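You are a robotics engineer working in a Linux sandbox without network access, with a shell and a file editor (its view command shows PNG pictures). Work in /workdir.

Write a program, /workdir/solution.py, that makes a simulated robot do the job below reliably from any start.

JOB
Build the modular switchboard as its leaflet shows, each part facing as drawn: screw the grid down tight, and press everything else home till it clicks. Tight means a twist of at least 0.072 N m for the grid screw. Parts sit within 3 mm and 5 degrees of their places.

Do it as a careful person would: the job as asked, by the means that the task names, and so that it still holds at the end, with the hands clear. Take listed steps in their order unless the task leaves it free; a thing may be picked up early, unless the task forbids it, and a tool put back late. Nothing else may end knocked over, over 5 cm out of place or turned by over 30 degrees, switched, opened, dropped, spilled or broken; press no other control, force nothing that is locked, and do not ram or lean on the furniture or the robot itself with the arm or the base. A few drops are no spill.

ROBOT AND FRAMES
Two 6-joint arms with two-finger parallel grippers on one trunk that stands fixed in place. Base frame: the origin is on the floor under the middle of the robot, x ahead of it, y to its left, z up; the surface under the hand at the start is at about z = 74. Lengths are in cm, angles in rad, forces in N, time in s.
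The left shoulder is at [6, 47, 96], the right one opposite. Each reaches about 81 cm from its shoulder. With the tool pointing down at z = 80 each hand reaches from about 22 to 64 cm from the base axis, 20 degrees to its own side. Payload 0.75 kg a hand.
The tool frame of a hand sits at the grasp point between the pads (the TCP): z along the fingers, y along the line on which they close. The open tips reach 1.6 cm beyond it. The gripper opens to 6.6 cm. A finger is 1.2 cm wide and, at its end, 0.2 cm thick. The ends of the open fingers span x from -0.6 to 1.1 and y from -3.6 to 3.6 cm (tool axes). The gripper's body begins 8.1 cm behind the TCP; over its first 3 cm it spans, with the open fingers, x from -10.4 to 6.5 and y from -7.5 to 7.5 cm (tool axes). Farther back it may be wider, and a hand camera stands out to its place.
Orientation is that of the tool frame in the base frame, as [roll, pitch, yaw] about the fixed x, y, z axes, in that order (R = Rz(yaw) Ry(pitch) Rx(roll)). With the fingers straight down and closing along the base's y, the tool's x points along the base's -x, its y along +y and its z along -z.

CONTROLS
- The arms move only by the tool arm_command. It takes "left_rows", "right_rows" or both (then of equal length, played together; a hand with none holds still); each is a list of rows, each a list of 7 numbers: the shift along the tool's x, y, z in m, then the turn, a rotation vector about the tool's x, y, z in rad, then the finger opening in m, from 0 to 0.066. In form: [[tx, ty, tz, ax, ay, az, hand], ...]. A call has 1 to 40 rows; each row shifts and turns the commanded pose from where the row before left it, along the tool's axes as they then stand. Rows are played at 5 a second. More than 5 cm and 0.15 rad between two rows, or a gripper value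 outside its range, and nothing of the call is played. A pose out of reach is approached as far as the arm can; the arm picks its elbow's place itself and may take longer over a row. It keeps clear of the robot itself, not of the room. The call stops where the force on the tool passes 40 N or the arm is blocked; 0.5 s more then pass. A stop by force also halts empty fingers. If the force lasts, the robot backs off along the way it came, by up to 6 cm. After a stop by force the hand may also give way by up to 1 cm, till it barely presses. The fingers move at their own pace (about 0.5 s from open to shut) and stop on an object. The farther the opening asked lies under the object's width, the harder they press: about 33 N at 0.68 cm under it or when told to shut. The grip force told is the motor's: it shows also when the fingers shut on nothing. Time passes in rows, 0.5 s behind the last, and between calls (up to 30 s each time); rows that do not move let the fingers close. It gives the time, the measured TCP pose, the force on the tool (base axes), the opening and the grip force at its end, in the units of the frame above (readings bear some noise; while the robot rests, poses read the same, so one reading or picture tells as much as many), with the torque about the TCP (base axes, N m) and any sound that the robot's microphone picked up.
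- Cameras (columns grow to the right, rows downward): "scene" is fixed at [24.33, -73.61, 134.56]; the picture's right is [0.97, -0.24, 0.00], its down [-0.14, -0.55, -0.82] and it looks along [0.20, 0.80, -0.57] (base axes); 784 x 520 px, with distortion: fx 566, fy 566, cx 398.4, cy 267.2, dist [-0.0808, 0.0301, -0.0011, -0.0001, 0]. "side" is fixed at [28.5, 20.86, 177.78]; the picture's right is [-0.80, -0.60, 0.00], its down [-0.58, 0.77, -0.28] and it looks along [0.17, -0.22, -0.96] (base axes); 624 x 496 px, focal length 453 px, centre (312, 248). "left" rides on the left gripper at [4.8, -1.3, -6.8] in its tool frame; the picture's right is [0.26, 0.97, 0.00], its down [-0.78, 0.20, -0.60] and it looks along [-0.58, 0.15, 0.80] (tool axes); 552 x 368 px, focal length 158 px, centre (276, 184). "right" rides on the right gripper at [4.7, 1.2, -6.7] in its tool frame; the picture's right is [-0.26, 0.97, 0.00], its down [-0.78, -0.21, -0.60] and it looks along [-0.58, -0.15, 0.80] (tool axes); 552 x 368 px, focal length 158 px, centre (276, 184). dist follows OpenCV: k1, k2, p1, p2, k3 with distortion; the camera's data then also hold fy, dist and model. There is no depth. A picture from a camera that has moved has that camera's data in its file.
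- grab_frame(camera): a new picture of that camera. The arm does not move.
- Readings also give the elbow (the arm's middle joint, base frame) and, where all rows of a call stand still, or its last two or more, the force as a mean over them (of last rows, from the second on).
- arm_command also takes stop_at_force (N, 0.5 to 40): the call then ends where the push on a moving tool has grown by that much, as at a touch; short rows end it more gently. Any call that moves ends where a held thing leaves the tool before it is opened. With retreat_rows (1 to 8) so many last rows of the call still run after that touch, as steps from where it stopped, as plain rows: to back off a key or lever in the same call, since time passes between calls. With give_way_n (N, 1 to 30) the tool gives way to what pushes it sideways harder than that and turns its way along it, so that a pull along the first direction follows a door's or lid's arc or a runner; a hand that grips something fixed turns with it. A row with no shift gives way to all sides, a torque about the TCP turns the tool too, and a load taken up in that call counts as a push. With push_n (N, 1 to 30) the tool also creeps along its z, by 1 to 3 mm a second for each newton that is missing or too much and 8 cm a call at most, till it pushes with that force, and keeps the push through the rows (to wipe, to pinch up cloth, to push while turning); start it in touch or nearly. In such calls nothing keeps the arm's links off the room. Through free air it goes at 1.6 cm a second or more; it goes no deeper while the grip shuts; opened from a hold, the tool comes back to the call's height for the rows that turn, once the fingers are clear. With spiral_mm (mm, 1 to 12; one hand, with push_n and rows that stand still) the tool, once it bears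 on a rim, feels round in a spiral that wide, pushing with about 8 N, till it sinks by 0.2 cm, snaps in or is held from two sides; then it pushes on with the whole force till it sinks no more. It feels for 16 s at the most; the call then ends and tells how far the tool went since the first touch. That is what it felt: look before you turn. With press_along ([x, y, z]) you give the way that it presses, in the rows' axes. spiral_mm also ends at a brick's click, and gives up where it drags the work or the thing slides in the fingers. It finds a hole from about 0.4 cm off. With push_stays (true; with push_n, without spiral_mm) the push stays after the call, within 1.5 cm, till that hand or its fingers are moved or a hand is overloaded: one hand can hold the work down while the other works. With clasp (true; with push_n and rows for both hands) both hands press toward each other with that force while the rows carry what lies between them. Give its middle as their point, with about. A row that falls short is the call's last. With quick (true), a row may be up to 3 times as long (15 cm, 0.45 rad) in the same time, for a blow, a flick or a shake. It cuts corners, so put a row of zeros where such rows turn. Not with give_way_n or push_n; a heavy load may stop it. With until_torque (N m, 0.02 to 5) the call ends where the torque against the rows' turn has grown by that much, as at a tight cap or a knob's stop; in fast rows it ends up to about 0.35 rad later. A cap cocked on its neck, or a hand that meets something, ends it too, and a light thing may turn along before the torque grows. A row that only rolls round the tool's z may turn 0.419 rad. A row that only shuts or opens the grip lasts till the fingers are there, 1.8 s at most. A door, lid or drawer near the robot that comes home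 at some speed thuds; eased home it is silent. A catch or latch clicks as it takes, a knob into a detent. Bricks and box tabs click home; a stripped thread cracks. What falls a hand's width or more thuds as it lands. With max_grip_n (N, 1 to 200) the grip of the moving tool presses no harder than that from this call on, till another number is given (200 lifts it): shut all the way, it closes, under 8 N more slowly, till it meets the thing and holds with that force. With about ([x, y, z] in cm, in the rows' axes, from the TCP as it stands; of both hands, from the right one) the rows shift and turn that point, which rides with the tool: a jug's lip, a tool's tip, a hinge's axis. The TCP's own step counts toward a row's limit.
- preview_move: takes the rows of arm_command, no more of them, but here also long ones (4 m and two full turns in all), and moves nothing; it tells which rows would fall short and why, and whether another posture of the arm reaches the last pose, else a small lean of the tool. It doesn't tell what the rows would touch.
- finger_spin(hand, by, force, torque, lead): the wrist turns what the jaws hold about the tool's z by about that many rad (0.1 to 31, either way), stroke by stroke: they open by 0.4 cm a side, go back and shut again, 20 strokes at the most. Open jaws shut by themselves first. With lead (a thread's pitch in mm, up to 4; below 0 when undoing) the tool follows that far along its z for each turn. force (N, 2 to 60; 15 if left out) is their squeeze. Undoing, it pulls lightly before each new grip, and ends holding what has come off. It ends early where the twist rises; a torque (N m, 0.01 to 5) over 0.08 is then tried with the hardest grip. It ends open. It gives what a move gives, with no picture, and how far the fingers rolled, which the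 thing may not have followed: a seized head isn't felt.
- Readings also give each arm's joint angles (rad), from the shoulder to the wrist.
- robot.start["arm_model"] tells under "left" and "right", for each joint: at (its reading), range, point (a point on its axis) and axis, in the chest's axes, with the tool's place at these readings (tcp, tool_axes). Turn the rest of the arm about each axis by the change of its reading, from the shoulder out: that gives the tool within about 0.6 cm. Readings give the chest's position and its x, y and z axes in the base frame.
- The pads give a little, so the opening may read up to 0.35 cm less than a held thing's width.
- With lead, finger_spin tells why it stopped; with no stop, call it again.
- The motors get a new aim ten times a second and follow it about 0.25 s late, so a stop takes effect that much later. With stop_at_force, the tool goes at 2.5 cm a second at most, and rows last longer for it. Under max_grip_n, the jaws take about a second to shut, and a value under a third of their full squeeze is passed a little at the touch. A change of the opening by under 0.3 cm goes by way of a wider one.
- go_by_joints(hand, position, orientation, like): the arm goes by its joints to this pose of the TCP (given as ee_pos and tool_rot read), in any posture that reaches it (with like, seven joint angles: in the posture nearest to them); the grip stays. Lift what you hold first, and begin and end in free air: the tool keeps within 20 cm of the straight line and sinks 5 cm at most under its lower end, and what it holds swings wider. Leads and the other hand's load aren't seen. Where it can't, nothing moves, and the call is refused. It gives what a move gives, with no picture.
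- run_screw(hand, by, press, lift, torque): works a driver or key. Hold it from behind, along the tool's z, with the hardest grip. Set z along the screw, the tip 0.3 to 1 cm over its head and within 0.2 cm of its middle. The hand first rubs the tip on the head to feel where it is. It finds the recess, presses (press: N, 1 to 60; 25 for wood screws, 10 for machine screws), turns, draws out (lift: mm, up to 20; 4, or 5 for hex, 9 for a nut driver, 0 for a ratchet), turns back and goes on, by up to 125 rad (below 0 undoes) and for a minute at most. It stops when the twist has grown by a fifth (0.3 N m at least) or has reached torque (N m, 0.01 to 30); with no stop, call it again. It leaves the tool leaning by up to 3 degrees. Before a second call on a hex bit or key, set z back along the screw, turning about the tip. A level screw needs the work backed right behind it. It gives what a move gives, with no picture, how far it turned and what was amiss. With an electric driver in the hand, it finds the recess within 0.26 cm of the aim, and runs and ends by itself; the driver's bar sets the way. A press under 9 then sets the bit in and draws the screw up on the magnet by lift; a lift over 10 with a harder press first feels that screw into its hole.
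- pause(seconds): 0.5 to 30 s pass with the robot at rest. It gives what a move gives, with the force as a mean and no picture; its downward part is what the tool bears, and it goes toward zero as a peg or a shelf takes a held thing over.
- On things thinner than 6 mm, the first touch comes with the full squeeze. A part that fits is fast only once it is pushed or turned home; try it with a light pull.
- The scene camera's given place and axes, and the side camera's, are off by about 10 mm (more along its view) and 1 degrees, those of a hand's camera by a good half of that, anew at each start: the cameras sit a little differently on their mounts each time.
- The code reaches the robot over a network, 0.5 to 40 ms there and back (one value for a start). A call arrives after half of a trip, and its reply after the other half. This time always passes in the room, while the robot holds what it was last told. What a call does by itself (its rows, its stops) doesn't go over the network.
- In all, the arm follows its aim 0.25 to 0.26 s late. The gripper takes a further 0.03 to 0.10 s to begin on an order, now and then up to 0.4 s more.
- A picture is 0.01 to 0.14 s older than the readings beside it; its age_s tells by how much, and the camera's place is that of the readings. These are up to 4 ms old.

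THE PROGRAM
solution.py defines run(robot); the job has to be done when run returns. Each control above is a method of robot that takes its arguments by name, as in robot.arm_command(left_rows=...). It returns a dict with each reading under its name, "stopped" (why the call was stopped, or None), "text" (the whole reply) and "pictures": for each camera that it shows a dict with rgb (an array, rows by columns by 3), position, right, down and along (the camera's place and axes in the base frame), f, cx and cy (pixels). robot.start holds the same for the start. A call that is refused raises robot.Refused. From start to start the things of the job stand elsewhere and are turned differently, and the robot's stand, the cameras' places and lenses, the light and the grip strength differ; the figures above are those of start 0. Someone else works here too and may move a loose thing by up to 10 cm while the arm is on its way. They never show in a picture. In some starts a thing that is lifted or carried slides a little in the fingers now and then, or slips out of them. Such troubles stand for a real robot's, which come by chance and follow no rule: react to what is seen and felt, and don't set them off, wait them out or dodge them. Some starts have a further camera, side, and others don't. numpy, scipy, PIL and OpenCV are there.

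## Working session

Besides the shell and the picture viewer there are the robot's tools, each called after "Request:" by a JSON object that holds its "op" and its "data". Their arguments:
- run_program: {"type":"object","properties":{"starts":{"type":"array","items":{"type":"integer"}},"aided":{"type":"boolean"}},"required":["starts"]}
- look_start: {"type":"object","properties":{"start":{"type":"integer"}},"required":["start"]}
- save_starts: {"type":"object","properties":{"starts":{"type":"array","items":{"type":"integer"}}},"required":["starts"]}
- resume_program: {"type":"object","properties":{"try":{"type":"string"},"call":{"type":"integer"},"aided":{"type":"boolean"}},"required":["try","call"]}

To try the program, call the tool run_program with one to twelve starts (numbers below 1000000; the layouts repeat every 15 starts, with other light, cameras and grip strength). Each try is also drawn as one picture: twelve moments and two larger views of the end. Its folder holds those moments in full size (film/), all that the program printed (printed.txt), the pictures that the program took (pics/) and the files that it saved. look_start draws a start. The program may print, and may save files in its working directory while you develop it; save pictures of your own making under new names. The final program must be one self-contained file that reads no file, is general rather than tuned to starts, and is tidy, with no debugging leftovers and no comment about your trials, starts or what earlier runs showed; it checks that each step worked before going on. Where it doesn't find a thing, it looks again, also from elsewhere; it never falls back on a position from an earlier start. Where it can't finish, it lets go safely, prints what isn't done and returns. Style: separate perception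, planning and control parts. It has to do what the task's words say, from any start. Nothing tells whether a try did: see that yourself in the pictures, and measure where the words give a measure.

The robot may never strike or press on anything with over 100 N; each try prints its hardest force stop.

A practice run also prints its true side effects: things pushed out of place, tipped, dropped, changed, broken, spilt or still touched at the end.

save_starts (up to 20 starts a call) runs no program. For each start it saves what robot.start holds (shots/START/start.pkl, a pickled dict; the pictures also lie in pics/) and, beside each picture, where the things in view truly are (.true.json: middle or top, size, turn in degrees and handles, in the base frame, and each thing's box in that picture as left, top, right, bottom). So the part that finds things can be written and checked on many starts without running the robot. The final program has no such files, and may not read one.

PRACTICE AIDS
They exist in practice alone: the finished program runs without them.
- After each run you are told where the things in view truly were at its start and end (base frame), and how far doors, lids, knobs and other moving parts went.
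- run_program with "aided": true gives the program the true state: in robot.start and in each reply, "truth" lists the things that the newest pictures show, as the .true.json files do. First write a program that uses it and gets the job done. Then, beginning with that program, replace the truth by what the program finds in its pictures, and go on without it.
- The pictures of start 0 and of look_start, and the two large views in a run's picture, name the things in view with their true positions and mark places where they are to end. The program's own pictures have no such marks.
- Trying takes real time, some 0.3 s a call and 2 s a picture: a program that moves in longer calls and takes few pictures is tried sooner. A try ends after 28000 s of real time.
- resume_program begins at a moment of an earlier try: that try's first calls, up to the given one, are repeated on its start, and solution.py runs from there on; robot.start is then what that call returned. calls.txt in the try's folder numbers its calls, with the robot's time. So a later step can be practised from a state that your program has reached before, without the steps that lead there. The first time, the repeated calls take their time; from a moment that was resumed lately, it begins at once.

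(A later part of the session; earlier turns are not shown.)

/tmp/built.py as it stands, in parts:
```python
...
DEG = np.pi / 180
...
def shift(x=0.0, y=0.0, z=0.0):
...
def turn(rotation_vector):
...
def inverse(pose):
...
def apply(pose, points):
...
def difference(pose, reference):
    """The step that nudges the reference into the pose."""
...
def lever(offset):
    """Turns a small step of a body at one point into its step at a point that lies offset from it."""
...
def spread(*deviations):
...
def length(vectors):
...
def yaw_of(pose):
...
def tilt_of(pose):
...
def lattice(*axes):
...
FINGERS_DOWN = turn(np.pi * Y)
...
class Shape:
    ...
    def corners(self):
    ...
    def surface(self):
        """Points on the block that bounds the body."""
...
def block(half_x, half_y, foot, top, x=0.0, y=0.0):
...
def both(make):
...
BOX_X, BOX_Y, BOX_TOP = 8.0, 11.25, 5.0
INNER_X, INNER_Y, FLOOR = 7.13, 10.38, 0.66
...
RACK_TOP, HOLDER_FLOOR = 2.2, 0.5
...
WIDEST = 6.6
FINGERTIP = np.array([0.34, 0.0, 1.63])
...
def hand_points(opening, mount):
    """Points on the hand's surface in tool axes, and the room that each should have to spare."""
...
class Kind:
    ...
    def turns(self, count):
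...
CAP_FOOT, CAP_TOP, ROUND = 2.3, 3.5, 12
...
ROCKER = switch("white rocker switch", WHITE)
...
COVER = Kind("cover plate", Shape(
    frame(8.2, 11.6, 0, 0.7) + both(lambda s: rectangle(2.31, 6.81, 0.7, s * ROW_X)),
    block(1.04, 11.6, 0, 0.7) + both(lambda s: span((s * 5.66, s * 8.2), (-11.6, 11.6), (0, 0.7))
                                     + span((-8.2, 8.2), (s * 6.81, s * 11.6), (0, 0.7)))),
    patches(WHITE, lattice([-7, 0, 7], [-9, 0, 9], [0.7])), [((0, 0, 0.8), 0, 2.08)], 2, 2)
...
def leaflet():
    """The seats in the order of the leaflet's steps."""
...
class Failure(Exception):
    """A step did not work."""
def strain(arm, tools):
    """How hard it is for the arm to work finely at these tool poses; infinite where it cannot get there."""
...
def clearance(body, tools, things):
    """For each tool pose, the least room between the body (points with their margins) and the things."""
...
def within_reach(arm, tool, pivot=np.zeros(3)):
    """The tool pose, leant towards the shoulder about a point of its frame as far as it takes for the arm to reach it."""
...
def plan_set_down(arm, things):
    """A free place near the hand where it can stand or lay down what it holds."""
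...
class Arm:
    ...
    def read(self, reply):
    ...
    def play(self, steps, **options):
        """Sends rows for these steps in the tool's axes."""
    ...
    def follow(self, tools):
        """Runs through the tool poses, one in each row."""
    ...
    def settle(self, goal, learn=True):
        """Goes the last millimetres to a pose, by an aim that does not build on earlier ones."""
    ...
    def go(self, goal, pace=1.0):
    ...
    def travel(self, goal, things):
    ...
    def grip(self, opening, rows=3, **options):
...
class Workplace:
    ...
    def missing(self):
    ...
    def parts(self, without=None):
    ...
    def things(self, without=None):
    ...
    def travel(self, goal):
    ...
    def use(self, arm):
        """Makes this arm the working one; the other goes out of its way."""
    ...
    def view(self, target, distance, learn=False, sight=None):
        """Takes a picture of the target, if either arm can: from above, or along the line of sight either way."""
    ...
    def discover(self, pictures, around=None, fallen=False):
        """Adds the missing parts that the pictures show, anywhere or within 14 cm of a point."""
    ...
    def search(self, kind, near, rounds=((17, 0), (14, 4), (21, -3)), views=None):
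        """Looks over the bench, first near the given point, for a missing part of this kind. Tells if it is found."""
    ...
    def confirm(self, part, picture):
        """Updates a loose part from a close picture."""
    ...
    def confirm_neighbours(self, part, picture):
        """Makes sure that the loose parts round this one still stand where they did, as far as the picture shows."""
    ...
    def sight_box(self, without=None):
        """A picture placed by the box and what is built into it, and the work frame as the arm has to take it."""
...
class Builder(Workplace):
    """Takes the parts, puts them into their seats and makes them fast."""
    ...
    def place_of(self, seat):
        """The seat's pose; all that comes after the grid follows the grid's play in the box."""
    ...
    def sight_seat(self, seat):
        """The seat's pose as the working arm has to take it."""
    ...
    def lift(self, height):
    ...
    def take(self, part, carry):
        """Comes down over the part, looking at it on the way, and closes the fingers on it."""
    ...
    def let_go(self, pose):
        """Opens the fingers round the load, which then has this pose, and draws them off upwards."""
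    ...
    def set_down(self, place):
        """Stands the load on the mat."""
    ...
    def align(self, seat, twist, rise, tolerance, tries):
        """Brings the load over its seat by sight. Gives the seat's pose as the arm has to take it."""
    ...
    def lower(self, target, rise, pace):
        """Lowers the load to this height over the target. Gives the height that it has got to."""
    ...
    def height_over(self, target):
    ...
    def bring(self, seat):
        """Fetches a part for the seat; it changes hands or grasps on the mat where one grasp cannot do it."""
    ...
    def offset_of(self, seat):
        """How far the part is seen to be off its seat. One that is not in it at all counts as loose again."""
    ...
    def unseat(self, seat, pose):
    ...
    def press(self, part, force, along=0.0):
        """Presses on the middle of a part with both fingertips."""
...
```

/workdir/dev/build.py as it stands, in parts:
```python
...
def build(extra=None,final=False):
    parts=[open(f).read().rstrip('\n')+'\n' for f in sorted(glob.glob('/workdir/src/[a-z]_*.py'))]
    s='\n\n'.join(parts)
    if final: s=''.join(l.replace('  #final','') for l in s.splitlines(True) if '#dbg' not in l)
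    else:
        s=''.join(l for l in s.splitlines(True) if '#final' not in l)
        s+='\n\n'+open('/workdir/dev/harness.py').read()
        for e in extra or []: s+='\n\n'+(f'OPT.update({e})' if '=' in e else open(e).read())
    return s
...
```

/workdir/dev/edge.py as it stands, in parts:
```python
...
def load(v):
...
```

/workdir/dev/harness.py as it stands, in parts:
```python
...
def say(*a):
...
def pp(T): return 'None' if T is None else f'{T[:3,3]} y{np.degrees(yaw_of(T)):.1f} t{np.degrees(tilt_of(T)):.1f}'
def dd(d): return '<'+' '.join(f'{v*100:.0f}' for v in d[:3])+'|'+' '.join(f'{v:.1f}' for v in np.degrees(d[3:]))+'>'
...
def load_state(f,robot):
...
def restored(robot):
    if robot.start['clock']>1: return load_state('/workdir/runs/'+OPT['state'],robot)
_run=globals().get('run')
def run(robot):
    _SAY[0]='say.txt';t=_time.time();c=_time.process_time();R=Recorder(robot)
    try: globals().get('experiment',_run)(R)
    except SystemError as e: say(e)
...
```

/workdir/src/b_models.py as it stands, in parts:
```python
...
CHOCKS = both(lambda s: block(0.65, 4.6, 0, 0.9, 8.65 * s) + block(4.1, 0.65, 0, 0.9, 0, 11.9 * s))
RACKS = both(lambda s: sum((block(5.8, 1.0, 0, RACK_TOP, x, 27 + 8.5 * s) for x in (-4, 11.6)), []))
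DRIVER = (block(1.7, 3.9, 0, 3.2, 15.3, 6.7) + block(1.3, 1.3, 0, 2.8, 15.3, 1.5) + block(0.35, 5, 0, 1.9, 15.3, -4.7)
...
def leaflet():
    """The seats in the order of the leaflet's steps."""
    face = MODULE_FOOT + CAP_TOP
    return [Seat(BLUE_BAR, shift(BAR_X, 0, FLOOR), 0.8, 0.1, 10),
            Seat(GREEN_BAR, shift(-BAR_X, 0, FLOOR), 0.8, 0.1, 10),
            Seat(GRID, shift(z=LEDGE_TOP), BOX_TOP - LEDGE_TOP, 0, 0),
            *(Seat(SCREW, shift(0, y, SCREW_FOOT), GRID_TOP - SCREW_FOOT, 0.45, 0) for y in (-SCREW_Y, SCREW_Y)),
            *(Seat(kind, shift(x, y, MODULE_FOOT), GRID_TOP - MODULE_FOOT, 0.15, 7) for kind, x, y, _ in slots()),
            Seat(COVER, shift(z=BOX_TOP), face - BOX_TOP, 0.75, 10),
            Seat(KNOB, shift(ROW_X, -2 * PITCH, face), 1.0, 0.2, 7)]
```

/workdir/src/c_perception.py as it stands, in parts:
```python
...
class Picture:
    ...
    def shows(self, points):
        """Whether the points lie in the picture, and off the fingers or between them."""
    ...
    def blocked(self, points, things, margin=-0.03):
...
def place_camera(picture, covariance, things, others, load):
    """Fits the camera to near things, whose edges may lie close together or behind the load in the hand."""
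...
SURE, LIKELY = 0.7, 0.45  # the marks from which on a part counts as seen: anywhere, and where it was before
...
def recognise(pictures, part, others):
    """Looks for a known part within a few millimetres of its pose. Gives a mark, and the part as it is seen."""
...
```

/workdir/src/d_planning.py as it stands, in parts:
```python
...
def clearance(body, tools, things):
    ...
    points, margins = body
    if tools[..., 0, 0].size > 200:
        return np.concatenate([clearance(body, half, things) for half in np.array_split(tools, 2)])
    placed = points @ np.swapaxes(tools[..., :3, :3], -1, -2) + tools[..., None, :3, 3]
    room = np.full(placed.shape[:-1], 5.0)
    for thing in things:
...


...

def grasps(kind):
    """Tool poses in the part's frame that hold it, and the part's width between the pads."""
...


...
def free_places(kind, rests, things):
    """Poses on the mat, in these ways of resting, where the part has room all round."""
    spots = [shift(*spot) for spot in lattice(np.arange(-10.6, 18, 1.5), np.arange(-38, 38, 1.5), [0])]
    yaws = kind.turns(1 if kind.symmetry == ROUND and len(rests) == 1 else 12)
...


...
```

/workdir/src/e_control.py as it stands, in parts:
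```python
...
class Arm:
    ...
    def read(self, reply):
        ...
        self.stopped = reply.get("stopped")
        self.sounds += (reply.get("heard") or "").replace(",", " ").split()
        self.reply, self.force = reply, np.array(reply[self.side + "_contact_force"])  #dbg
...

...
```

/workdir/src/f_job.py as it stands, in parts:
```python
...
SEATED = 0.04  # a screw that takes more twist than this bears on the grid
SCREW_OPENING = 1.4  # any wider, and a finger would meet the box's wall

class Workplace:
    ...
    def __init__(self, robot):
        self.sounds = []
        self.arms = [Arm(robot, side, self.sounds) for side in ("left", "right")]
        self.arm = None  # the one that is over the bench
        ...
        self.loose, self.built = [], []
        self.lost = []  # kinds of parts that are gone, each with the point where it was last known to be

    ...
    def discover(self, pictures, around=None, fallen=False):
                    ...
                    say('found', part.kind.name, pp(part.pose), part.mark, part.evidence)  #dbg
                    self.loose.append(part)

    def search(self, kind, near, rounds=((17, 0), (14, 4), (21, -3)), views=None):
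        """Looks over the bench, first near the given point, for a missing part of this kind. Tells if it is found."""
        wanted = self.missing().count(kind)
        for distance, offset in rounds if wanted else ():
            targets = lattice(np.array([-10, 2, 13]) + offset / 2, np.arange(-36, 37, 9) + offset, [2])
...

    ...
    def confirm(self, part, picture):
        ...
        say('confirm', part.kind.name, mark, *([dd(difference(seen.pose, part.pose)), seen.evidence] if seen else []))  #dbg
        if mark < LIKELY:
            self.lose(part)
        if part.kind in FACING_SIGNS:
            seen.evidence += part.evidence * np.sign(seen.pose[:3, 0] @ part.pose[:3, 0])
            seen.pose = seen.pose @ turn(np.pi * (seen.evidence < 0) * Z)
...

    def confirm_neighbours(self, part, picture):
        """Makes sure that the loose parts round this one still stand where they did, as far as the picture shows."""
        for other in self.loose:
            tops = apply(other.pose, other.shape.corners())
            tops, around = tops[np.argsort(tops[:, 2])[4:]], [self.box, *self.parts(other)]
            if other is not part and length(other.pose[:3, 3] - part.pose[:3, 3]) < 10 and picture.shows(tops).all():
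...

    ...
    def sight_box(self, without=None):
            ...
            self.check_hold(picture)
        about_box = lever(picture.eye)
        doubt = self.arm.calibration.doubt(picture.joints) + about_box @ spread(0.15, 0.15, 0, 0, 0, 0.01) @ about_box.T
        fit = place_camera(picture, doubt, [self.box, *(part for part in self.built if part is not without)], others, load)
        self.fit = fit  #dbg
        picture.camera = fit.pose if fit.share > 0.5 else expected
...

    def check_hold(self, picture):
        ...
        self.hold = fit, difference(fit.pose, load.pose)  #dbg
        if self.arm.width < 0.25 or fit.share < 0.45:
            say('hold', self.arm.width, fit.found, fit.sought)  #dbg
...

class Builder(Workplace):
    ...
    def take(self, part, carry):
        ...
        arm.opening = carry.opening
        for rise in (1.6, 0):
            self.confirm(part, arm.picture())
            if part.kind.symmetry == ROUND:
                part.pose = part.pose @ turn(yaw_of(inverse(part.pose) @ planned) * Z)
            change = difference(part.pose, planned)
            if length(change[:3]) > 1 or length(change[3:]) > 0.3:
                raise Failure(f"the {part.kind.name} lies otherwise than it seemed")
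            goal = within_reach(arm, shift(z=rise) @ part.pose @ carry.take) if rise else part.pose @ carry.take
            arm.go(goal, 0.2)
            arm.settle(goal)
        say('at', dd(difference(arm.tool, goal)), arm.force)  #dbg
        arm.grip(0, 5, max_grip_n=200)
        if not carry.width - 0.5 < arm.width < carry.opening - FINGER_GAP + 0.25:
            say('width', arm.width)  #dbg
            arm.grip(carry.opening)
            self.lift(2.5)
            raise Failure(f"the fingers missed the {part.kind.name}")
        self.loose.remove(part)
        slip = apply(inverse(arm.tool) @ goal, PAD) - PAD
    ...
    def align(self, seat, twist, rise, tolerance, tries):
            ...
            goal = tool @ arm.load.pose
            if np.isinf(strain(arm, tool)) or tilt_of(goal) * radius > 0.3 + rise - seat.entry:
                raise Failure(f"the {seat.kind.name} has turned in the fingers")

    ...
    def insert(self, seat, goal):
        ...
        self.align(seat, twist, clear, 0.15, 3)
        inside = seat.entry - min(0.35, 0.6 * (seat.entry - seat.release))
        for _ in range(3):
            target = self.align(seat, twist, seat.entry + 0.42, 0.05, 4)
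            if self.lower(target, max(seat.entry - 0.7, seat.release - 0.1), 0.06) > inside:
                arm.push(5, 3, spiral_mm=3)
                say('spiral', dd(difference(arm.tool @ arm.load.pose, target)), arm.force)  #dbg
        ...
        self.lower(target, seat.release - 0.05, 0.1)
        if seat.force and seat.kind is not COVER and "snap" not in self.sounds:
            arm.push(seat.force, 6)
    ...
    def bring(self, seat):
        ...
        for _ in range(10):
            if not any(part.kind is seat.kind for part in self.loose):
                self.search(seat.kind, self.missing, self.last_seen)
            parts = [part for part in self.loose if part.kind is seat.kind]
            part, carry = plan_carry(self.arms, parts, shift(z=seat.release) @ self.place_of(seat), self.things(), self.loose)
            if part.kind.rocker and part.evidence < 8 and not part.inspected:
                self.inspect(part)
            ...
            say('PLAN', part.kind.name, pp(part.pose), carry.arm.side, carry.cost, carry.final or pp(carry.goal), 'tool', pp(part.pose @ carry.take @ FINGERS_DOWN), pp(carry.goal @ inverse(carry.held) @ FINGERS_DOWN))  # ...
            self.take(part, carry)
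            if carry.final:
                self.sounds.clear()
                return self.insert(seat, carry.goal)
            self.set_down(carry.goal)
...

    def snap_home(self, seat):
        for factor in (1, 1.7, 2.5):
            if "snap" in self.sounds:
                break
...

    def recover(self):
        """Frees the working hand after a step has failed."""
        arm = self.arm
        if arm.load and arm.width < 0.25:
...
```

```bash
cd /workdir && cat > dev/p3.py <<'E'
from dev.ed import sub
sub('f','''    def search(self, kind, near, rounds=((17, 0), (14, 4), (21, -3)), views=None):
...
        raise Failure(f"the {part.kind.name} is not where it was")
''','''    def search(self, kind, near, views=None):
        """Looks over the bench, first near the given point, for a missing part of this kind. Tells if it is found."""
        wanted, pictures = self.missing().count(kind), []
        for target, distance in search_pattern(near)[:views] if wanted else ():
            self.arm.opening = WIDEST
            for picture in self.view(target, distance):
                pictures = [*pictures[-7:], picture]
                self.review(picture)
                if len(pictures) > 1:
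                    self.discover(pictures, target, fallen=True)
            if self.missing().count(kind) < wanted:
                return True
        return False

    def lose(self, part):
        say('lost', part.kind.name, pp(part.pose))  #dbg
        self.loose.remove(part)
        self.lost.append((part.kind, part.pose[:3, 3]))

    def review(self, picture):
        """Forgets the loose parts that the picture would show plainly if they were still in their places."""
        for part in list(self.loose):
            tops = apply(part.pose, part.shape.corners())
            tops, others = tops[np.argsort(tops[:, 2])[4:]], [self.box, self.fittings, *self.parts(part)]
            plain = picture.shows(tops) & (length(tops - picture.eye) < 20) & ~picture.blocked(tops, others)
            if plain.all() and recognise([picture], part, others)[0] < LIKELY:
                self.lose(part)
''')
sub('f','''        if mark < LIKELY:
            self.lose(part)
''','''        if mark < LIKELY:
            self.lose(part)
            raise Failure(f"the {part.kind.name} is not where it was")
''')
sub('f','''    def confirm_neighbours(self, part, picture):
...
                    self.lose(other)

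''','')
sub('d','''def grasps(kind):''','''def search_pattern(near):
    """Points to look at, each with the camera's distance: three rounds over the bench, outwards from a point."""
    views = []
    for distance, offset in ((17, 0), (14, 4), (21, -3)):
        targets = lattice(np.array([-10, 2, 13]) + offset / 2, np.arange(-36, 37, 9) + offset, [2])
        targets[:, 2] += 3 * (abs(targets[:, :2]) < [BOX_X, BOX_Y]).all(1)
        views += [(target, distance) for target in targets[np.argsort(length(targets[:, :2] - near[:2]))]]
    return views


def grasps(kind):''')
sub('f','''        for rise in (1.6, 0):
            self.confirm(part, arm.picture())
...
        arm.grip(0, 5, max_grip_n=200)
''','''        for rise in (1.6, 0):
            picture = arm.picture()
            self.confirm(part, picture)
            self.review(picture)
            if part.kind.symmetry == ROUND:
                part.pose = part.pose @ turn(yaw_of(inverse(part.pose) @ planned) * Z)
            change = difference(part.pose, planned)
            if self.lost or length(change[:3]) > 1 or length(change[3:]) > 0.3:
                raise Failure(f"the {part.kind.name} or a part beside it lies otherwise than it seemed")
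            goal = within_reach(arm, shift(z=rise) @ part.pose @ carry.take) if rise else part.pose @ carry.take
            arm.go(goal, 0.2)
            arm.settle(goal)
        say('at', dd(difference(arm.tool, goal)), arm.force)  #dbg
        if length(difference(arm.tool, goal)[:3]) > 0.4:
            self.lose(part)
            raise Failure(f"something keeps the hand from the {part.kind.name}")
        arm.grip(0, 5, max_grip_n=200)
''')
sub('f','''            if np.isinf(strain(arm, tool)) or tilt_of(goal) * radius > 0.3 + rise - seat.entry:
                raise''','''            room = clearance(hand_points(arm.width, arm.calibration.mount), shift(z=seat.release - rise) @ tool, self.things())
            if np.isinf(strain(arm, tool)) or tilt_of(goal) * radius > 0.3 + rise - seat.entry or room < -0.6:
                say('turned', room, pp(tool @ FINGERS_DOWN), pp(goal))  #dbg
                raise''')
sub('f',"min(0.35, 0.6 * (seat.entry - seat.release))","min(0.35, 0.4 * (seat.entry - seat.release))")
sub('f','''            if not any(part.kind is seat.kind for part in self.loose):
                self.search(seat.kind, self.missing, self.last_seen)
''','''            self.find_lost()
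            if not any(part.kind is seat.kind for part in self.loose) and not self.search(seat.kind, self.arm.tool[:3, 3]):
                raise Failure(f"the {seat.kind.name} is nowhere to be seen")
''')
sub('f',"if part.kind.rocker and part.evidence < 8","if part.kind is ROCKER and part.evidence < 8")
sub('f','''    def review(self, picture):''','''    def find_lost(self):
        for _ in range(4):
            if self.lost:
                self.search(*self.lost.pop(0), views=6)
        self.lost.clear()

    def review(self, picture):''')
sub('f','''        self.loose.append(part)
        if pose is None:
            self.lose(part)
        part.pose = pose
''','''        self.loose.append(part)
        if pose is None:
            self.lose(part)
        else:
            part.pose = pose
''')
sub('f','''    def snap_home(self, seat):
...
    def pinch(''','''    def clicked(self):
        return self.sounds.count("snap") > self.sounds.count("pop")

    def snap_home(self, seat):
        """Presses the part till it clicks, and its neighbours too where something was heard to spring out."""
        for factor in (1, 1.7, 2.5):
            if self.clicked():
                break
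            pose, offset = self.offset_of(seat)
            if offset[2] > seat.entry - 0.15 or factor > 1 and offset[2] > 0.6:
                self.unseat(seat, pose)
            self.press(seat.part, factor * seat.force)
            for other in self.built[:-1] if "pop" in self.sounds else ():
                if not self.clicked() and (abs(other.pose - seat.part.pose)[:3, 3] < [1, 4, 0.1]).all():
                    self.press(other, factor * seat.force)
        pose, offset = self.offset_of(seat)
        if not self.clicked() and length(offset[:3]) > 0.25:
            self.unseat(seat, pose)

    def pinch(''')
sub('f','''seat.kind is not COVER and "snap" not in self.sounds:''','''seat.kind is not COVER and not self.clicked():''')
sub('f','''    def recover(self):
...
    def install(''','''    def feel_down(self, place):
        """Lowers a load that hangs in the fingers in an unknown way till it touches the mat, and leaves it there."""
        arm = self.arm
        tool = place @ inverse(arm.load.pose)
        self.travel(within_reach(arm, shift(z=arm.load.shape.radius) @ tool))
        drop = -arm.tool[2, :3] * (apply(arm.tool, FINGERTIP)[2] - place[2, 3] - 0.5)
        arm.play([np.r_[drop / 30, 0, 0, 0]] * 30, stop_at_force=12)
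        self.loose.append(self.let_go(place))
        self.lose(self.loose[-1])

    def recover(self):
        """Frees the working hand after a step has failed."""
        arm = self.arm
        if arm.opening == 0:
            arm.grip(0 if arm.load else arm.width + 0.6)
        if arm.load and arm.width < EMPTY:
            self.lost.append((arm.load.kind, arm.tool[:3, 3]))
            arm.load = None
        if arm.load:
            place = plan_set_down(arm, self.things())
            try:
                self.set_down(place)
            except Failure:
                if not arm.load or arm.width < EMPTY:
                    raise
                self.feel_down(place)

    def install(''')
sub('f',"if self.arm.width < 0.25 or","if self.arm.width < EMPTY or")
sub('f','''SCREW_OPENING = 1.4''','''EMPTY = 0.15  # fingers that shut farther than this hold nothing
SCREW_OPENING = 1.4''')
sub('b','''RACKS = both(lambda s: sum((block(5.8, 1.0, 0, RACK_TOP, x, 27 + 8.5 * s) for x in (-4, 11.6)), []))''','''RACK_PLACES = [(-4, 27, RACK_TOP), (11.6, 27, RACK_TOP)]
RACKS = both(lambda s: sum((block(5.8, 1.0, 0, z, x, y + 8.5 * s) for x, y, z in RACK_PLACES), []))''')
sub('d','''    """Poses on the mat, in these ways of resting, where the part has room all round."""
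''','''    """Poses on the mat, in these ways of resting, where the part has room all round; for a plate, the empty racks."""
    if kind.plate:
        places = np.array([shift(*place) @ t for place in RACK_PLACES for t in kind.turns(2)])
        return places[clearance((kind.shape.surface() * 0.9, 0), shift(z=0.3) @ places, things) > 0.1]
''')
sub('d','''        return np.concatenate([clearance(body, half, things) for half in np.array_split(tools, 2)])''','''        return np.concatenate([clearance(body, half, things) for half in np.array_split(tools, 2)])''')
sub('d',"    if tools[..., 0, 0].size > 200:","    if tools[..., 0, 0].size * len(points) > 40_000:")
E
python3 -m dev.p3
python3 - <<'E'
p='/workdir/dev/harness.py';s=open(p).read()
s=s.replace("""    if robot.start['clock']>1: return load_state('/workdir/runs/'+OPT['state'],robot)""","""    if robot.start['clock']>1:
        J=load_state('/workdir/runs/'+OPT['state'],robot);J.__dict__.setdefault('lost',[])
        for s,t in zip(J.seats,leaflet()): s.entry,s.release,s.force,s.pose=t.entry,t.release,t.force,t.pose
        for i in OPT.get('done',()): J.seats[i].done=True
        return J""")
open(p,'w').write(s)
E
python3 dev/build.py "state='037_start2/state15.pkl'" "done=(0,1,3,4)" fails=2 clock=1100
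```

```text
2122 lines
```

Request:
{"op": "resume_program", "data": {"try": "037_start2", "call": 581, "aided": true}}

```text
start 2: the program ran to its end; ended at 891 s after 116 calls; force stops 0; side effects: none; picture: runs/038_start2/film.png
truly, at the start (base frame, cm): grey module grid middle [36.2, 34.0, 77.6], turned -90.0 degrees; blue neutral bar middle [49.0, -8.7, 75.9], turned -26.0 degrees; green earth bar middle [57.2, -13.5, 75.9], turned -90.0 degrees; grid screw middle [55.9, -4.9, 76.1], turned -17.0 degrees; grid screw middle [51.7, -27.5, 76.1], turned 11.0 degrees; amber indicator module middle [29.7, -4.2, 76.9], turned 1.0 degrees; white rocker switch middle [46.8, -15.8, 76.9], turned 17.0 degrees; white rocker switch middle [38.6, -23.8, 76.9], turned -100.0 degrees; white rocker switch middle [30.1, -30.6, 76.9], turned -177.0 degrees; fan regulator middle [39.5, -15.4, 77.4], turned 30.0 degrees; red power switch middle [32.5, -22.4, 76.9], turned -90.0 degrees; socket module middle [31.2, -16.7, 76.9], turned -55.0 degrees; cream blank module middle [35.8, -31.4, 76.9], turned -138.0 degrees; white rocker switch middle [38.8, -8.3, 76.9], turned 104.0 degrees; grey bell push middle [28.5, 17.0, 76.9], turned 129.0 degrees; white cover plate middle [51.8, 34.0, 77.7], turned -90.0 degrees
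truly, at the end (base frame, cm): grey module grid middle [40.3, 7.1, 79.5], turned -90.0 degrees; blue neutral bar middle [49.0, -8.7, 75.9], turned -26.0 degrees; green earth bar middle [57.2, -13.5, 75.9], turned -90.0 degrees; grid screw middle [55.9, -4.9, 76.1], turned -17.0 degrees; grid screw middle [51.7, -27.5, 76.1], turned 11.0 degrees; amber indicator module middle [43.7, 12.8, 79.4], turned -90.0 degrees; white rocker switch middle [37.0, 3.8, 79.4], turned -90.0 degrees; white rocker switch middle [43.7, 8.3, 79.4], turned -90.0 degrees; white rocker switch middle [43.7, 6.0, 79.4], turned -90.0 degrees; fan regulator middle [43.7, 2.7, 79.9], turned -90.0 degrees; red power switch middle [37.0, 12.8, 79.4], turned -90.0 degrees; socket module middle [37.0, 9.4, 79.4], turned -90.0 degrees; cream blank module middle [37.0, 6.0, 79.4], turned -90.0 degrees; white rocker switch middle [43.7, 10.5, 79.4], turned -89.0 degrees; grey bell push middle [37.0, 1.5, 79.4], turned -90.0 degrees; white cover plate middle [40.3, 7.1, 80.6], turned -90.0 degrees
```

```bash
cd /workdir && cut -c1-200 runs/038_start2/say.txt
```

```text
[0] SEAT 15 cover plate call 0 t 739.8
[0] PLAN cover plate [11.6 27.03 2.24] y-0.0 t0.2 left 2.84 True tool [11.6 27.36 4.17] y90.0 t0.2 [-0.05 0.42 7.68] y90.0 t0.0
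[3] confirm cover plate 1.11 <2 -5 7|-0.1 0.3 -0.1> 0.0
[6] confirm cover plate 1.08 <3 -1 -2|0.0 -0.1 0.1> 0.0
[8] at <0 10 -3|0.0 0.1 -0.0> [0.9 0.1 -0.3]
[11] held 149 150 <-1 -1 -3|0.1 -0.0 0.0> w 1.94
[14] align 1.9 0.39 <-37 22 -48|0.1 0.4 -0.1> box 210 215 [0.18 -0.02 5.1 ] y0.1 t0.2 hold 147 150 <-1 -1 0|-0.1 0.0 0.0>
[16] align 1.9 0.16 <-7 4 2|0.2 -0.6 0.5> box 240 255 [0.24 -0.05 4.96] y-0.3 t0.5 hold 147 150 <0 0 0|0.0 0.0 0.0>
[18] align 1.9 0.05 <-3 5 -6|0.0 -0.1 0.0> box 241 256 [0.2 -0.06 5.02] y-0.4 t0.5 hold 146 149 <-0 -0 -0|-0.0 -0.0 0.0>
[19] align 1.32 0.12 <-7 2 49|-0.0 -0.1 -0.0> box 239 254 [0.23 -0.03 5.04] y-0.3 t0.4 hold 148 150 <0 0 0|0.0 -0.0 0.0>
[24] align 1.32 0.18 <-4 9 -2|0.1 -0.1 0.5> box 220 240 [0.24 -0.04 4.97] y-0.4 t0.5 hold 148 150 <0 0 0|0.0 0.0 -0.0>
[29] align 1.32 0.19 <5 5 -5|-0.2 0.4 -0.8> box 195 209 [0.14 -0.11 5. ] y0.4 t0.2 hold 148 150 <0 -0 0|-0.0 -0.0 0.0>
[34] align 1.32 0.24 <-4 -10 10|0.1 -0.2 0.8> box 205 223 [0.2 -0.01 4.9 ] y-0.5 t0.4 hold 148 150 <-0 0 -0|0.0 -0.0 -0.0>
[38] lower 0.65 <5 -5 105|-0.1 -0.1 0.0> [0.5 0.1 5.7]
[39] ! w 1.94 the left tool went since the first touch: [0.02, 0.27, -0.24] heard: pop
[39] spiral <7 20 79|-0.2 0.4 0.3> [-6.7 3. 6.2]
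[41] lower 0.7 <0 1 78|0.1 -0.1 0.3> [1.4 -2.8 1.9]
[44] offset [(140, 148), (139, 148), (127, 153)] <4 1 28|0.3 -0.2 0.4>
[51] ! w 0.99 heard: snap
[51] press 10 <-6 -4 23|-0.2 -0.0 0.2> [-5.3 4.6 11.3]
[54] offset [(111, 111), (109, 112), (75, 129)] <3 4 -3|0.1 0.6 0.1>
[61] press 17.0 <9 6 2|-0.2 -0.4 -0.0> [-3.4 4.6 17.4]
[64] offset [(114, 115), (109, 111), (73, 128)] <2 4 -3|0.1 0.6 0.1>
[71] press 25.0 <10 5 9|-0.3 -0.5 -0.1> [-6.9 7.8 25.9]
[74] offset [(108, 108), (98, 109), (66, 128)] <3 4 -4|0.0 0.6 0.1>
[74] SEAT 16 regulator knob call 73 t 831.9
[74] PLAN regulator knob [ 6.71 -31.54 0.08] y0.1 t0.1 right 1.45 True tool [ 6.73 -31.55 2.21] y150.1 t17.9 [3.28 -4.45 8.23] y60.0 t18.0
[79] confirm regulator knob 0.88 <-17 -2 -0|-0.0 -0.1 -0.0> 0.0
[82] confirm regulator knob 0.92 <1 4 -1|-0.1 -0.0 -0.0> 0.0
[84] at <-9 -3 -7|0.1 0.1 -0.0> [-5.9 -2.3 2.7]
[87] held 63 70 <-11 -1 -5|0.2 -0.2 -0.1> w 2.59
[90] align 2.0 0.14 <-14 -3 -5|1.1 0.1 0.0> box 312 364 [3.47 -4.35 6.07] y-90.0 t0.5 hold 56 70 <1 -0 -0|-0.2 -0.4 0.1>
[91] align 1.42 0.17 <-1 -8 69|1.1 0.0 0.0> box 306 364 [3.34 -4.3 5.9 ] y-89.9 t0.6 hold 55 70 <0 -0 -0|0.1 0.1 0.1>
[96] align 1.42 0.09 <-9 2 -4|0.0 0.3 -0.0> box 293 341 [3.42 -4.32 5.99] y-90.0 t0.5 hold 59 70 <0 -0 1|-0.0 -0.0 0.2>
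[99] align 1.42 0.08 <-1 8 -8|0.2 0.0 0.0> box 291 343 [3.41 -4.39 6.03] y-90.3 t0.7 hold 57 70 <0 0 -0|0.0 -0.0 0.1>
[103] align 1.42 0.09 <1 -9 5|-0.2 -0.0 -0.0> box 287 343 [3.43 -4.32 5.99] y-90.0 t0.5 hold 59 70 <-0 0 0|-0.1 0.0 -0.2>
[108] lower 0.3 <-3 -8 16|-0.0 0.1 -0.1> [-2. -3. 1.9]
[109] lower 0.15 <8 1 22|-0.1 -0.0 0.2> [-1. -3.2 1.2]
[110] ! w 2.59 heard: snap
[110] push <21 15 -19|0.5 -0.4 0.3> [-1.8 -3.8 12.5]
[111] ! w 3.71 heard: snap
[114] offset [(45, 52), (44, 66), (28, 66)] <2 -2 -6|0.1 0.2 -0.0>
[116] END clock 890.9 real 227.37 cpu 12.9 MB 145
```

View /workdir/runs/038_start2/film.png

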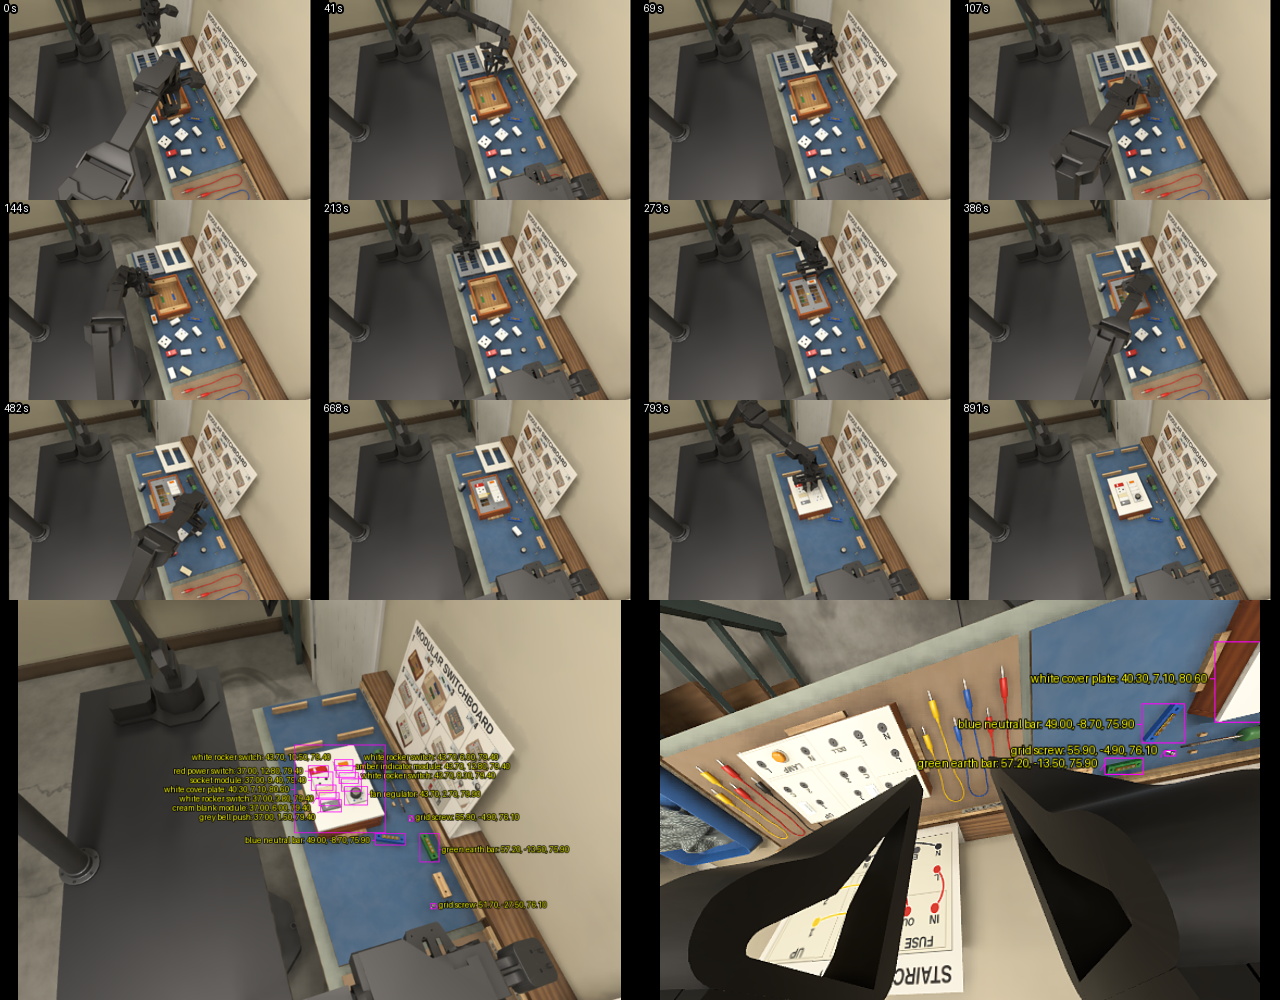

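```bash
cd /workdir && cat > dev/p4.py <<'E'
from dev.ed import sub
sub('b',"face - BOX_TOP, 0.75, 10)","face - BOX_TOP, 0.62, 10)")
sub('e','''        self.sounds += (reply.get("heard") or "").replace(",", " ").split()''','''        self.sounds.update((reply.get("heard") or "").replace(",", " ").split())''')
sub('f',"        self.sounds = []\n","        self.sounds = set()\n")
sub('f','''        self.lost = []  # kinds''','''        self.bearing = shift()  # the work frame as the arm had to take it when it last had a free view of the box
        self.lost = []  # kinds''')
sub('f','''        about_box = lever(picture.eye)
...
        return picture, expected @ inverse(picture.camera)
''','''        about_box = lever(picture.eye - BOX_TOP * Z)
        doubt = self.arm.calibration.doubt(picture.joints) + about_box @ spread(0.15, 0.15, 0, 0, 0, 0.01) @ about_box.T
        veiled = load and load.kind.plate
        if veiled:
            picture.camera = inverse(self.bearing) @ expected
            doubt = about_box @ spread(0.12, 0.12, 0.04, 0.001, 0.001, 0.001) @ about_box.T
        fit = place_camera(picture, doubt, [self.box, *(part for part in self.built if part is not without)], others, load)
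        self.fit = fit  #dbg
        picture.camera = fit.pose if fit.share > 0.5 else expected
        frame = expected @ inverse(picture.camera)
        self.bearing = self.bearing if veiled else frame
        return picture, frame
''')
sub('f','''            self.take(part, carry)
            if carry.final:
                self.sounds.clear()
''','''            if carry.final and part.kind.plate:
                self.use(carry.arm).opening = carry.opening
                self.travel(within_reach(carry.arm, shift(z=1.2) @ carry.goal @ inverse(carry.held)))
                self.sight_box()
                say('bearing', self.fit.found, self.fit.sought, pp(self.bearing @ self.place_of(seat)))  #dbg
            self.take(part, carry)
            if carry.final:
                self.sounds.discard("snap")
''')
sub('f','''        for _ in range(3):
            target = self.align(seat, twist, seat.entry + 0.42, 0.05, 4)
            if self.lower(target, max(seat.entry - 0.7, seat.release - 0.1), 0.06) > inside:
''','''        for attempt, (x, y) in enumerate(TRIALS[:10 if seat.kind is COVER else 4], -7 if seat.kind is COVER else -1):
            target = shift(x, y) @ self.align(seat, twist, seat.entry + 0.42, 0.05, 3)
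            if self.lower(target, max(seat.entry - 0.7, seat.release - 0.1), 0.06) > inside and attempt >= 0:
''')
sub('f','''EMPTY = 0.15''','''TRIALS = 0.07 * np.array([(0, 0), (0, 0), (0, 1), (0, -1), (1, 0), (-1, 0), (0, 0), (0, 0), (0, 0), (0, 0)])
EMPTY = 0.15''')
sub('f',"and not self.clicked():\n            arm.push",'and "snap" not in self.sounds:\n            arm.push')
sub('f','''    def clicked(self):
...
    def pinch(''','''    def press_round(self, part):
        """Presses again on all that this part may have sprung out of its catch."""
        self.sounds.clear()
        for seat in self.seats:
            if seat.done and seat.force and part.distance(apply(seat.part.pose, seat.part.shape.surface())).min() < 2.5:
                if seat.part.pose[2, 3] > FLOOR or self.grid is None:
                    self.press(seat.part, seat.force)
        self.sounds.discard("snap")

    def snap_home(self, seat):
        """Presses the part till it clicks, and its neighbours too where something was heard to spring out."""
        clicked = "snap" in self.sounds
        for factor in (1, 1.7, 2.5):
            if clicked and "pop" not in self.sounds:
                break
            pose, offset = self.offset_of(seat)
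            if offset[2] > seat.entry - 0.15 or factor > 1 and offset[2] > 0.6:
                self.unseat(seat, pose)
            if "pop" in self.sounds:
                self.press_round(seat.part)
            self.press(seat.part, factor * seat.force)
            clicked = clicked or "snap" in self.sounds
        pose, offset = self.offset_of(seat)
        if not clicked and length(offset[:3]) > 0.2:
            self.unseat(seat, pose)

    def pinch(''')
E
python3 -m dev.p4
python3 - <<'E'
p='/workdir/dev/harness.py';s=open(p).read()
s=s.replace("J.__dict__.setdefault('lost',[])","J.__dict__.setdefault('lost',[]);J.__dict__.setdefault('bearing',shift());J.sounds=J.arms[0].sounds=J.arms[1].sounds=set()")
open(p,'w').write(s)
E
cat > dev/x9.py <<'E'
def experiment(robot):
    J=restored(robot);seat=J.seats[15]
    def insert(seat,goal):
        arm, twist = J.arm, turn(yaw_of(inverse(J.place_of(seat)) @ goal) * Z)
        J.travel(within_reach(arm, shift(z=1.9) @ J.place_of(seat) @ twist @ inverse(arm.load.pose)))
        J.align(seat, twist, 1.9, 0.15, 3)
        for x,y in [(0,0)]*4+[(0,.08),(0,-.08),(.08,0),(-.08,0)]*2:
            target=J.align(seat, twist, seat.entry + 0.42, 0.05, 2)
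            J.lower(shift(x,y)@target,.52,.06);t2=J.sight_seat(seat)@twist
            say('HOP',x,y,dd(difference(arm.tool@arm.load.pose,target)),dd(difference(arm.tool@arm.load.pose,t2)),pp(t2),J.fit.found,J.fit.sought,arm.force)
            J.lift(.5)
    J.insert=insert;J.bring(seat)
E
python3 dev/build.py dev/x9.py "state='037_start2/state15.pkl'" "done=(0,1,3,4)" fails=2 clock=1100
```

```text
2156 lines
```

Request:
{"op": "resume_program", "data": {"try": "037_start2", "call": 581}}

```text
start 2: the program ran to its end; ended at 743 s after 3 calls; force stops 0; side effects: none; picture: runs/039_start2/film.png
truly, at the start (base frame, cm): grey module grid middle [36.2, 34.0, 77.6], turned -90.0 degrees; blue neutral bar middle [49.0, -8.7, 75.9], turned -26.0 degrees; green earth bar middle [57.2, -13.5, 75.9], turned -90.0 degrees; grid screw middle [55.9, -4.9, 76.1], turned -17.0 degrees; grid screw middle [51.7, -27.5, 76.1], turned 11.0 degrees; amber indicator module middle [29.7, -4.2, 76.9], turned 1.0 degrees; white rocker switch middle [46.8, -15.8, 76.9], turned 17.0 degrees; white rocker switch middle [38.6, -23.8, 76.9], turned -100.0 degrees; white rocker switch middle [30.1, -30.6, 76.9], turned -177.0 degrees; fan regulator middle [39.5, -15.4, 77.4], turned 30.0 degrees; red power switch middle [32.5, -22.4, 76.9], turned -90.0 degrees; socket module middle [31.2, -16.7, 76.9], turned -55.0 degrees; cream blank module middle [35.8, -31.4, 76.9], turned -138.0 degrees; white rocker switch middle [38.8, -8.3, 76.9], turned 104.0 degrees; grey bell push middle [28.5, 17.0, 76.9], turned 129.0 degrees; white cover plate middle [51.8, 34.0, 77.7], turned -90.0 degrees
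truly, at the end (base frame, cm): grey module grid middle [40.4, 6.9, 79.5], turned -90.0 degrees; blue neutral bar middle [49.0, -8.7, 75.9], turned -26.0 degrees; green earth bar middle [57.2, -13.5, 75.9], turned -90.0 degrees; grid screw middle [55.9, -4.9, 76.1], turned -17.0 degrees; grid screw middle [51.7, -27.5, 76.1], turned 11.0 degrees; amber indicator module middle [43.7, 12.6, 79.4], turned -90.0 degrees; white rocker switch middle [37.0, 3.6, 79.4], turned -90.0 degrees; white rocker switch middle [43.7, 8.1, 79.4], turned -90.0 degrees; white rocker switch middle [43.7, 5.8, 79.4], turned -90.0 degrees; fan regulator middle [43.7, 2.4, 79.9], turned -90.0 degrees; red power switch middle [37.0, 12.6, 79.4], turned -90.0 degrees; socket module middle [37.0, 9.2, 79.4], turned -90.0 degrees; cream blank module middle [37.1, 5.8, 79.3], turned -90.0 degrees; white rocker switch middle [43.7, 10.3, 79.4], turned -89.0 degrees; grey bell push middle [37.0, 1.3, 79.4], turned -90.0 degrees; white cover plate middle [51.8, 34.0, 77.7], turned -90.0 degrees
 without)  #dbg
    ~~~~^^^^^^^^^^^^^^^^^^^^^^
  File "solution.py", line 2107, in snap
    import io;b=io.BytesIO();q=_Q(b);q.drop=[a.calibration.views for a in J.arms]+[a.reply for a in J.arms];q.dump((J,x))
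                                                                                                            ~~~~~~^^^^^^^
AttributeError: Can't get local object 'experiment.<locals>.insert'
```

```bash
cd /workdir && grep -E "HOP|bearing|!|END|Error" runs/039_start2/say.txt | cut -c1-200
```

```text
[3] Traceback (most recent call last): File "solution.py", line 2130, in run try: globals().get('experiment',_run)(R) ~~~~~~~~~~~~~~~~~~~~~~~~~~~~~~~~^^^ File "solution.py", line 2147, in experiment J
[3] END clock 742.8 real 2.39 cpu 0.31 MB 96
```

```bash
cd /workdir && sed -i 's/def insert(seat,goal):/def insert(J,seat,goal):/; s/J.insert=insert;/Builder.insert=insert;/' dev/x9.py && python3 dev/build.py dev/x9.py "state='037_start2/state15.pkl'" "done=(0,1,3,4)" fails=2 clock=1100
```

```text
2156 lines
```

Request:
{"op": "resume_program", "data": {"try": "037_start2", "call": 581}}

```text
start 2: the program ran to its end; ended at 857 s after 142 calls; force stops 0; side effects: cover plate is still touched; picture: runs/040_start2/film.png
truly, at the start (base frame, cm): grey module grid middle [36.2, 34.0, 77.6], turned -90.0 degrees; blue neutral bar middle [49.0, -8.7, 75.9], turned -26.0 degrees; green earth bar middle [57.2, -13.5, 75.9], turned -90.0 degrees; grid screw middle [55.9, -4.9, 76.1], turned -17.0 degrees; grid screw middle [51.7, -27.5, 76.1], turned 11.0 degrees; amber indicator module middle [29.7, -4.2, 76.9], turned 1.0 degrees; white rocker switch middle [46.8, -15.8, 76.9], turned 17.0 degrees; white rocker switch middle [38.6, -23.8, 76.9], turned -100.0 degrees; white rocker switch middle [30.1, -30.6, 76.9], turned -177.0 degrees; fan regulator middle [39.5, -15.4, 77.4], turned 30.0 degrees; red power switch middle [32.5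, -22.4, 76.9], turned -90.0 degrees; socket module middle [31.2, -16.7, 76.9], turned -55.0 degrees; cream blank module middle [35.8, -31.4, 76.9], turned -138.0 degrees; white rocker switch middle [38.8, -8.3, 76.9], turned 104.0 degrees; grey bell push middle [28.5, 17.0, 76.9], turned 129.0 degrees; white cover plate middle [51.8, 34.0, 77.7], turned -90.0 degrees
truly, at the end (base frame, cm): grey module grid middle [40.4, 6.9, 79.5], turned -90.0 degrees; blue neutral bar middle [49.0, -8.7, 75.9], turned -26.0 degrees; green earth bar middle [57.2, -13.5, 75.9], turned -90.0 degrees; grid screw middle [55.9, -4.9, 76.1], turned -17.0 degrees; grid screw middle [51.7, -27.5, 76.1], turned 11.0 degrees; amber indicator module middle [43.8, 12.5, 79.4], turned -90.0 degrees; white rocker switch middle [37.0, 3.5, 79.4], turned -90.0 degrees; white rocker switch middle [43.7, 8.0, 79.4], turned -90.0 degrees; white rocker switch middle [43.7, 5.8, 79.4], turned -90.0 degrees; fan regulator middle [43.7, 2.4, 79.9], turned -90.0 degrees; red power switch middle [37.0, 12.5, 79.4], turned -90.0 degrees; socket module middle [37.0, 9.2, 79.4], turned -90.0 degrees; cream blank module middle [37.1, 5.8, 79.3], turned -90.0 degrees; white rocker switch middle [43.7, 10.3, 79.4], turned -89.0 degrees; grey bell push middle [37.0, 1.3, 79.4], turned -90.0 degrees; white cover plate middle [40.4, 6.7, 81.9], turned -90.0 degrees
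```

```bash
cd /workdir && grep -E "HOP|bearing|!|END|Error" runs/040_start2/say.txt | cut -c1-200
```

```text
[3] bearing 417 493 [0.16 -0.04 5.1 ] y0.1 t0.4
[31] HOP 0 0 <6 -5 63|-0.3 -0.1 0.2> <10 -8 58|-0.3 -0.1 0.2> [0.17 -0.01 5.08] y0.1 t0.4 154 179 [2.3 -2. 9.4]
[44] HOP 0 0 <2 -1 67|-0.1 0.0 0.2> <11 1 56|-0.0 0.0 0.2> [0.12 -0.06 5.13] y0.1 t0.4 160 176 [0.4 1.3 4.7]
[54] HOP 0 0 <-1 -2 66|-0.1 -0.1 -0.1> <-1 -5 60|-0.1 -0.1 -0.2> [0.2 -0. 5.08] y0.1 t0.4 167 197 [0.2 0.2 5.3]
[67] HOP 0 0 <-3 1 96|0.4 -0.3 0.0> <-8 -7 89|0.4 -0.2 0.1> [0.24 -0.03 5.09] y0.1 t0.4 199 233 [-3.2 2.9 7.7]
[78] HOP 0 0.08 <2 -7 90|0.5 -0.3 -0.1> <-4 -19 87|0.5 -0.2 0.0> [0.22 -0.03 5.07] y0.1 t0.4 190 226 [-0.6 0.9 10.2]
[91] HOP 0 -0.08 <4 -4 71|-0.1 -0.1 0.0> <9 -13 59|-0.1 -0.1 0.1> [0.14 -0.04 5.13] y0.1 t0.4 159 181 [1.4 -0.7 7.8]
[97] HOP 0.08 0 <-2 16 97|0.2 -0.2 -0.2> <-4 18 90|0.3 -0.1 -0.1> [0.2 -0.04 5.06] y0.0 t0.4 194 225 [-6.2 8.1 7. ]
[107] HOP -0.08 0 <-1 -1 84|0.6 -0.3 0.0> <3 -1 74|0.7 -0.3 0.0> [0.14 -0.05 5.16] y0.1 t0.4 158 182 [-0.9 0.3 4.8]
[115] HOP 0 0.08 <1 4 87|0.5 -0.3 0.1> <6 -0 76|0.5 -0.3 0.0> [0.14 -0.03 5.13] y0.1 t0.4 149 172 [-0.6 0.4 6. ]
[128] HOP 0 -0.08 <-3 0 88|0.5 -0.3 -0.0> <-0 -1 75|0.5 -0.3 -0.0> [0.16 -0.05 5.15] y0.1 t0.4 180 203 [-2.5 2. 6.6]
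[132] HOP 0.08 0 <5 4 87|0.4 -0.3 -0.1> <4 5 73|0.4 -0.3 -0.2> [0.17 -0.05 5.17] y0.1 t0.4 155 163 [0.1 -0.1 8.7]
[141] HOP -0.08 0 <6 4 90|0.4 -0.3 0.2> <9 -7 76|0.4 -0.3 0.2> [0.15 -0.04 5.14] y0.1 t0.4 147 167 [1.1 -1. 10.1]
[142] END clock 856.8 real 157.34 cpu 15.27 MB 102
```

```bash
cd /workdir && cat > dev/x9.py <<'E'
def experiment(robot):
    J=restored(robot);seat=J.seats[15]
    def insert(J,seat,goal):
        arm, twist = J.arm, turn(yaw_of(inverse(J.place_of(seat)) @ goal) * Z)
        J.travel(within_reach(arm, shift(z=1.9) @ J.place_of(seat) @ twist @ inverse(arm.load.pose)))
        J.align(seat, twist, 1.9, 0.15, 3)
        for x,y,a in [(0,.15,0),(0,-.15,0),(.15,0,0),(-.15,0,0),(0,0,.8),(0,0,-.8),(.12,.12,.5),(-.12,.12,-.5),(.12,-.12,-.5),(-.12,-.12,.5),(0,.25,0),(-.25,0,0)]:
            target=J.align(seat, twist, seat.entry + 0.42, 0.08, 2);aim=shift(x,y)@target@turn(a*DEG*Z)
            h=J.lower(aim,.52,.06);out=[dd(difference(arm.tool@arm.load.pose,target))]
            for r in (.12,.2,.28,.36):
                if h<.76: break
                arm.follow([shift(r*np.cos(t),r*np.sin(t),.55)@aim@turn(r/12*np.sin(2.5*t)*Z)@inverse(arm.load.pose) for t in np.linspace(0,4*np.pi,24)]+[shift(z=.5)@aim@inverse(arm.load.pose)])
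                h=J.height_over(target);out.append(dd(difference(arm.tool@arm.load.pose,target)))
            t2=J.sight_seat(seat)@twist
            say('HOP',x,y,a,*out,'vis',dd(difference(arm.tool@arm.load.pose,t2)),t2[:3,3])
            J.lift(.5)
    Builder.insert=insert;J.bring(seat)
E
python3 dev/build.py dev/x9.py "state='037_start2/state15.pkl'" "done=(0,1,3,4)" fails=2 clock=1100
```

```text
2161 lines
```

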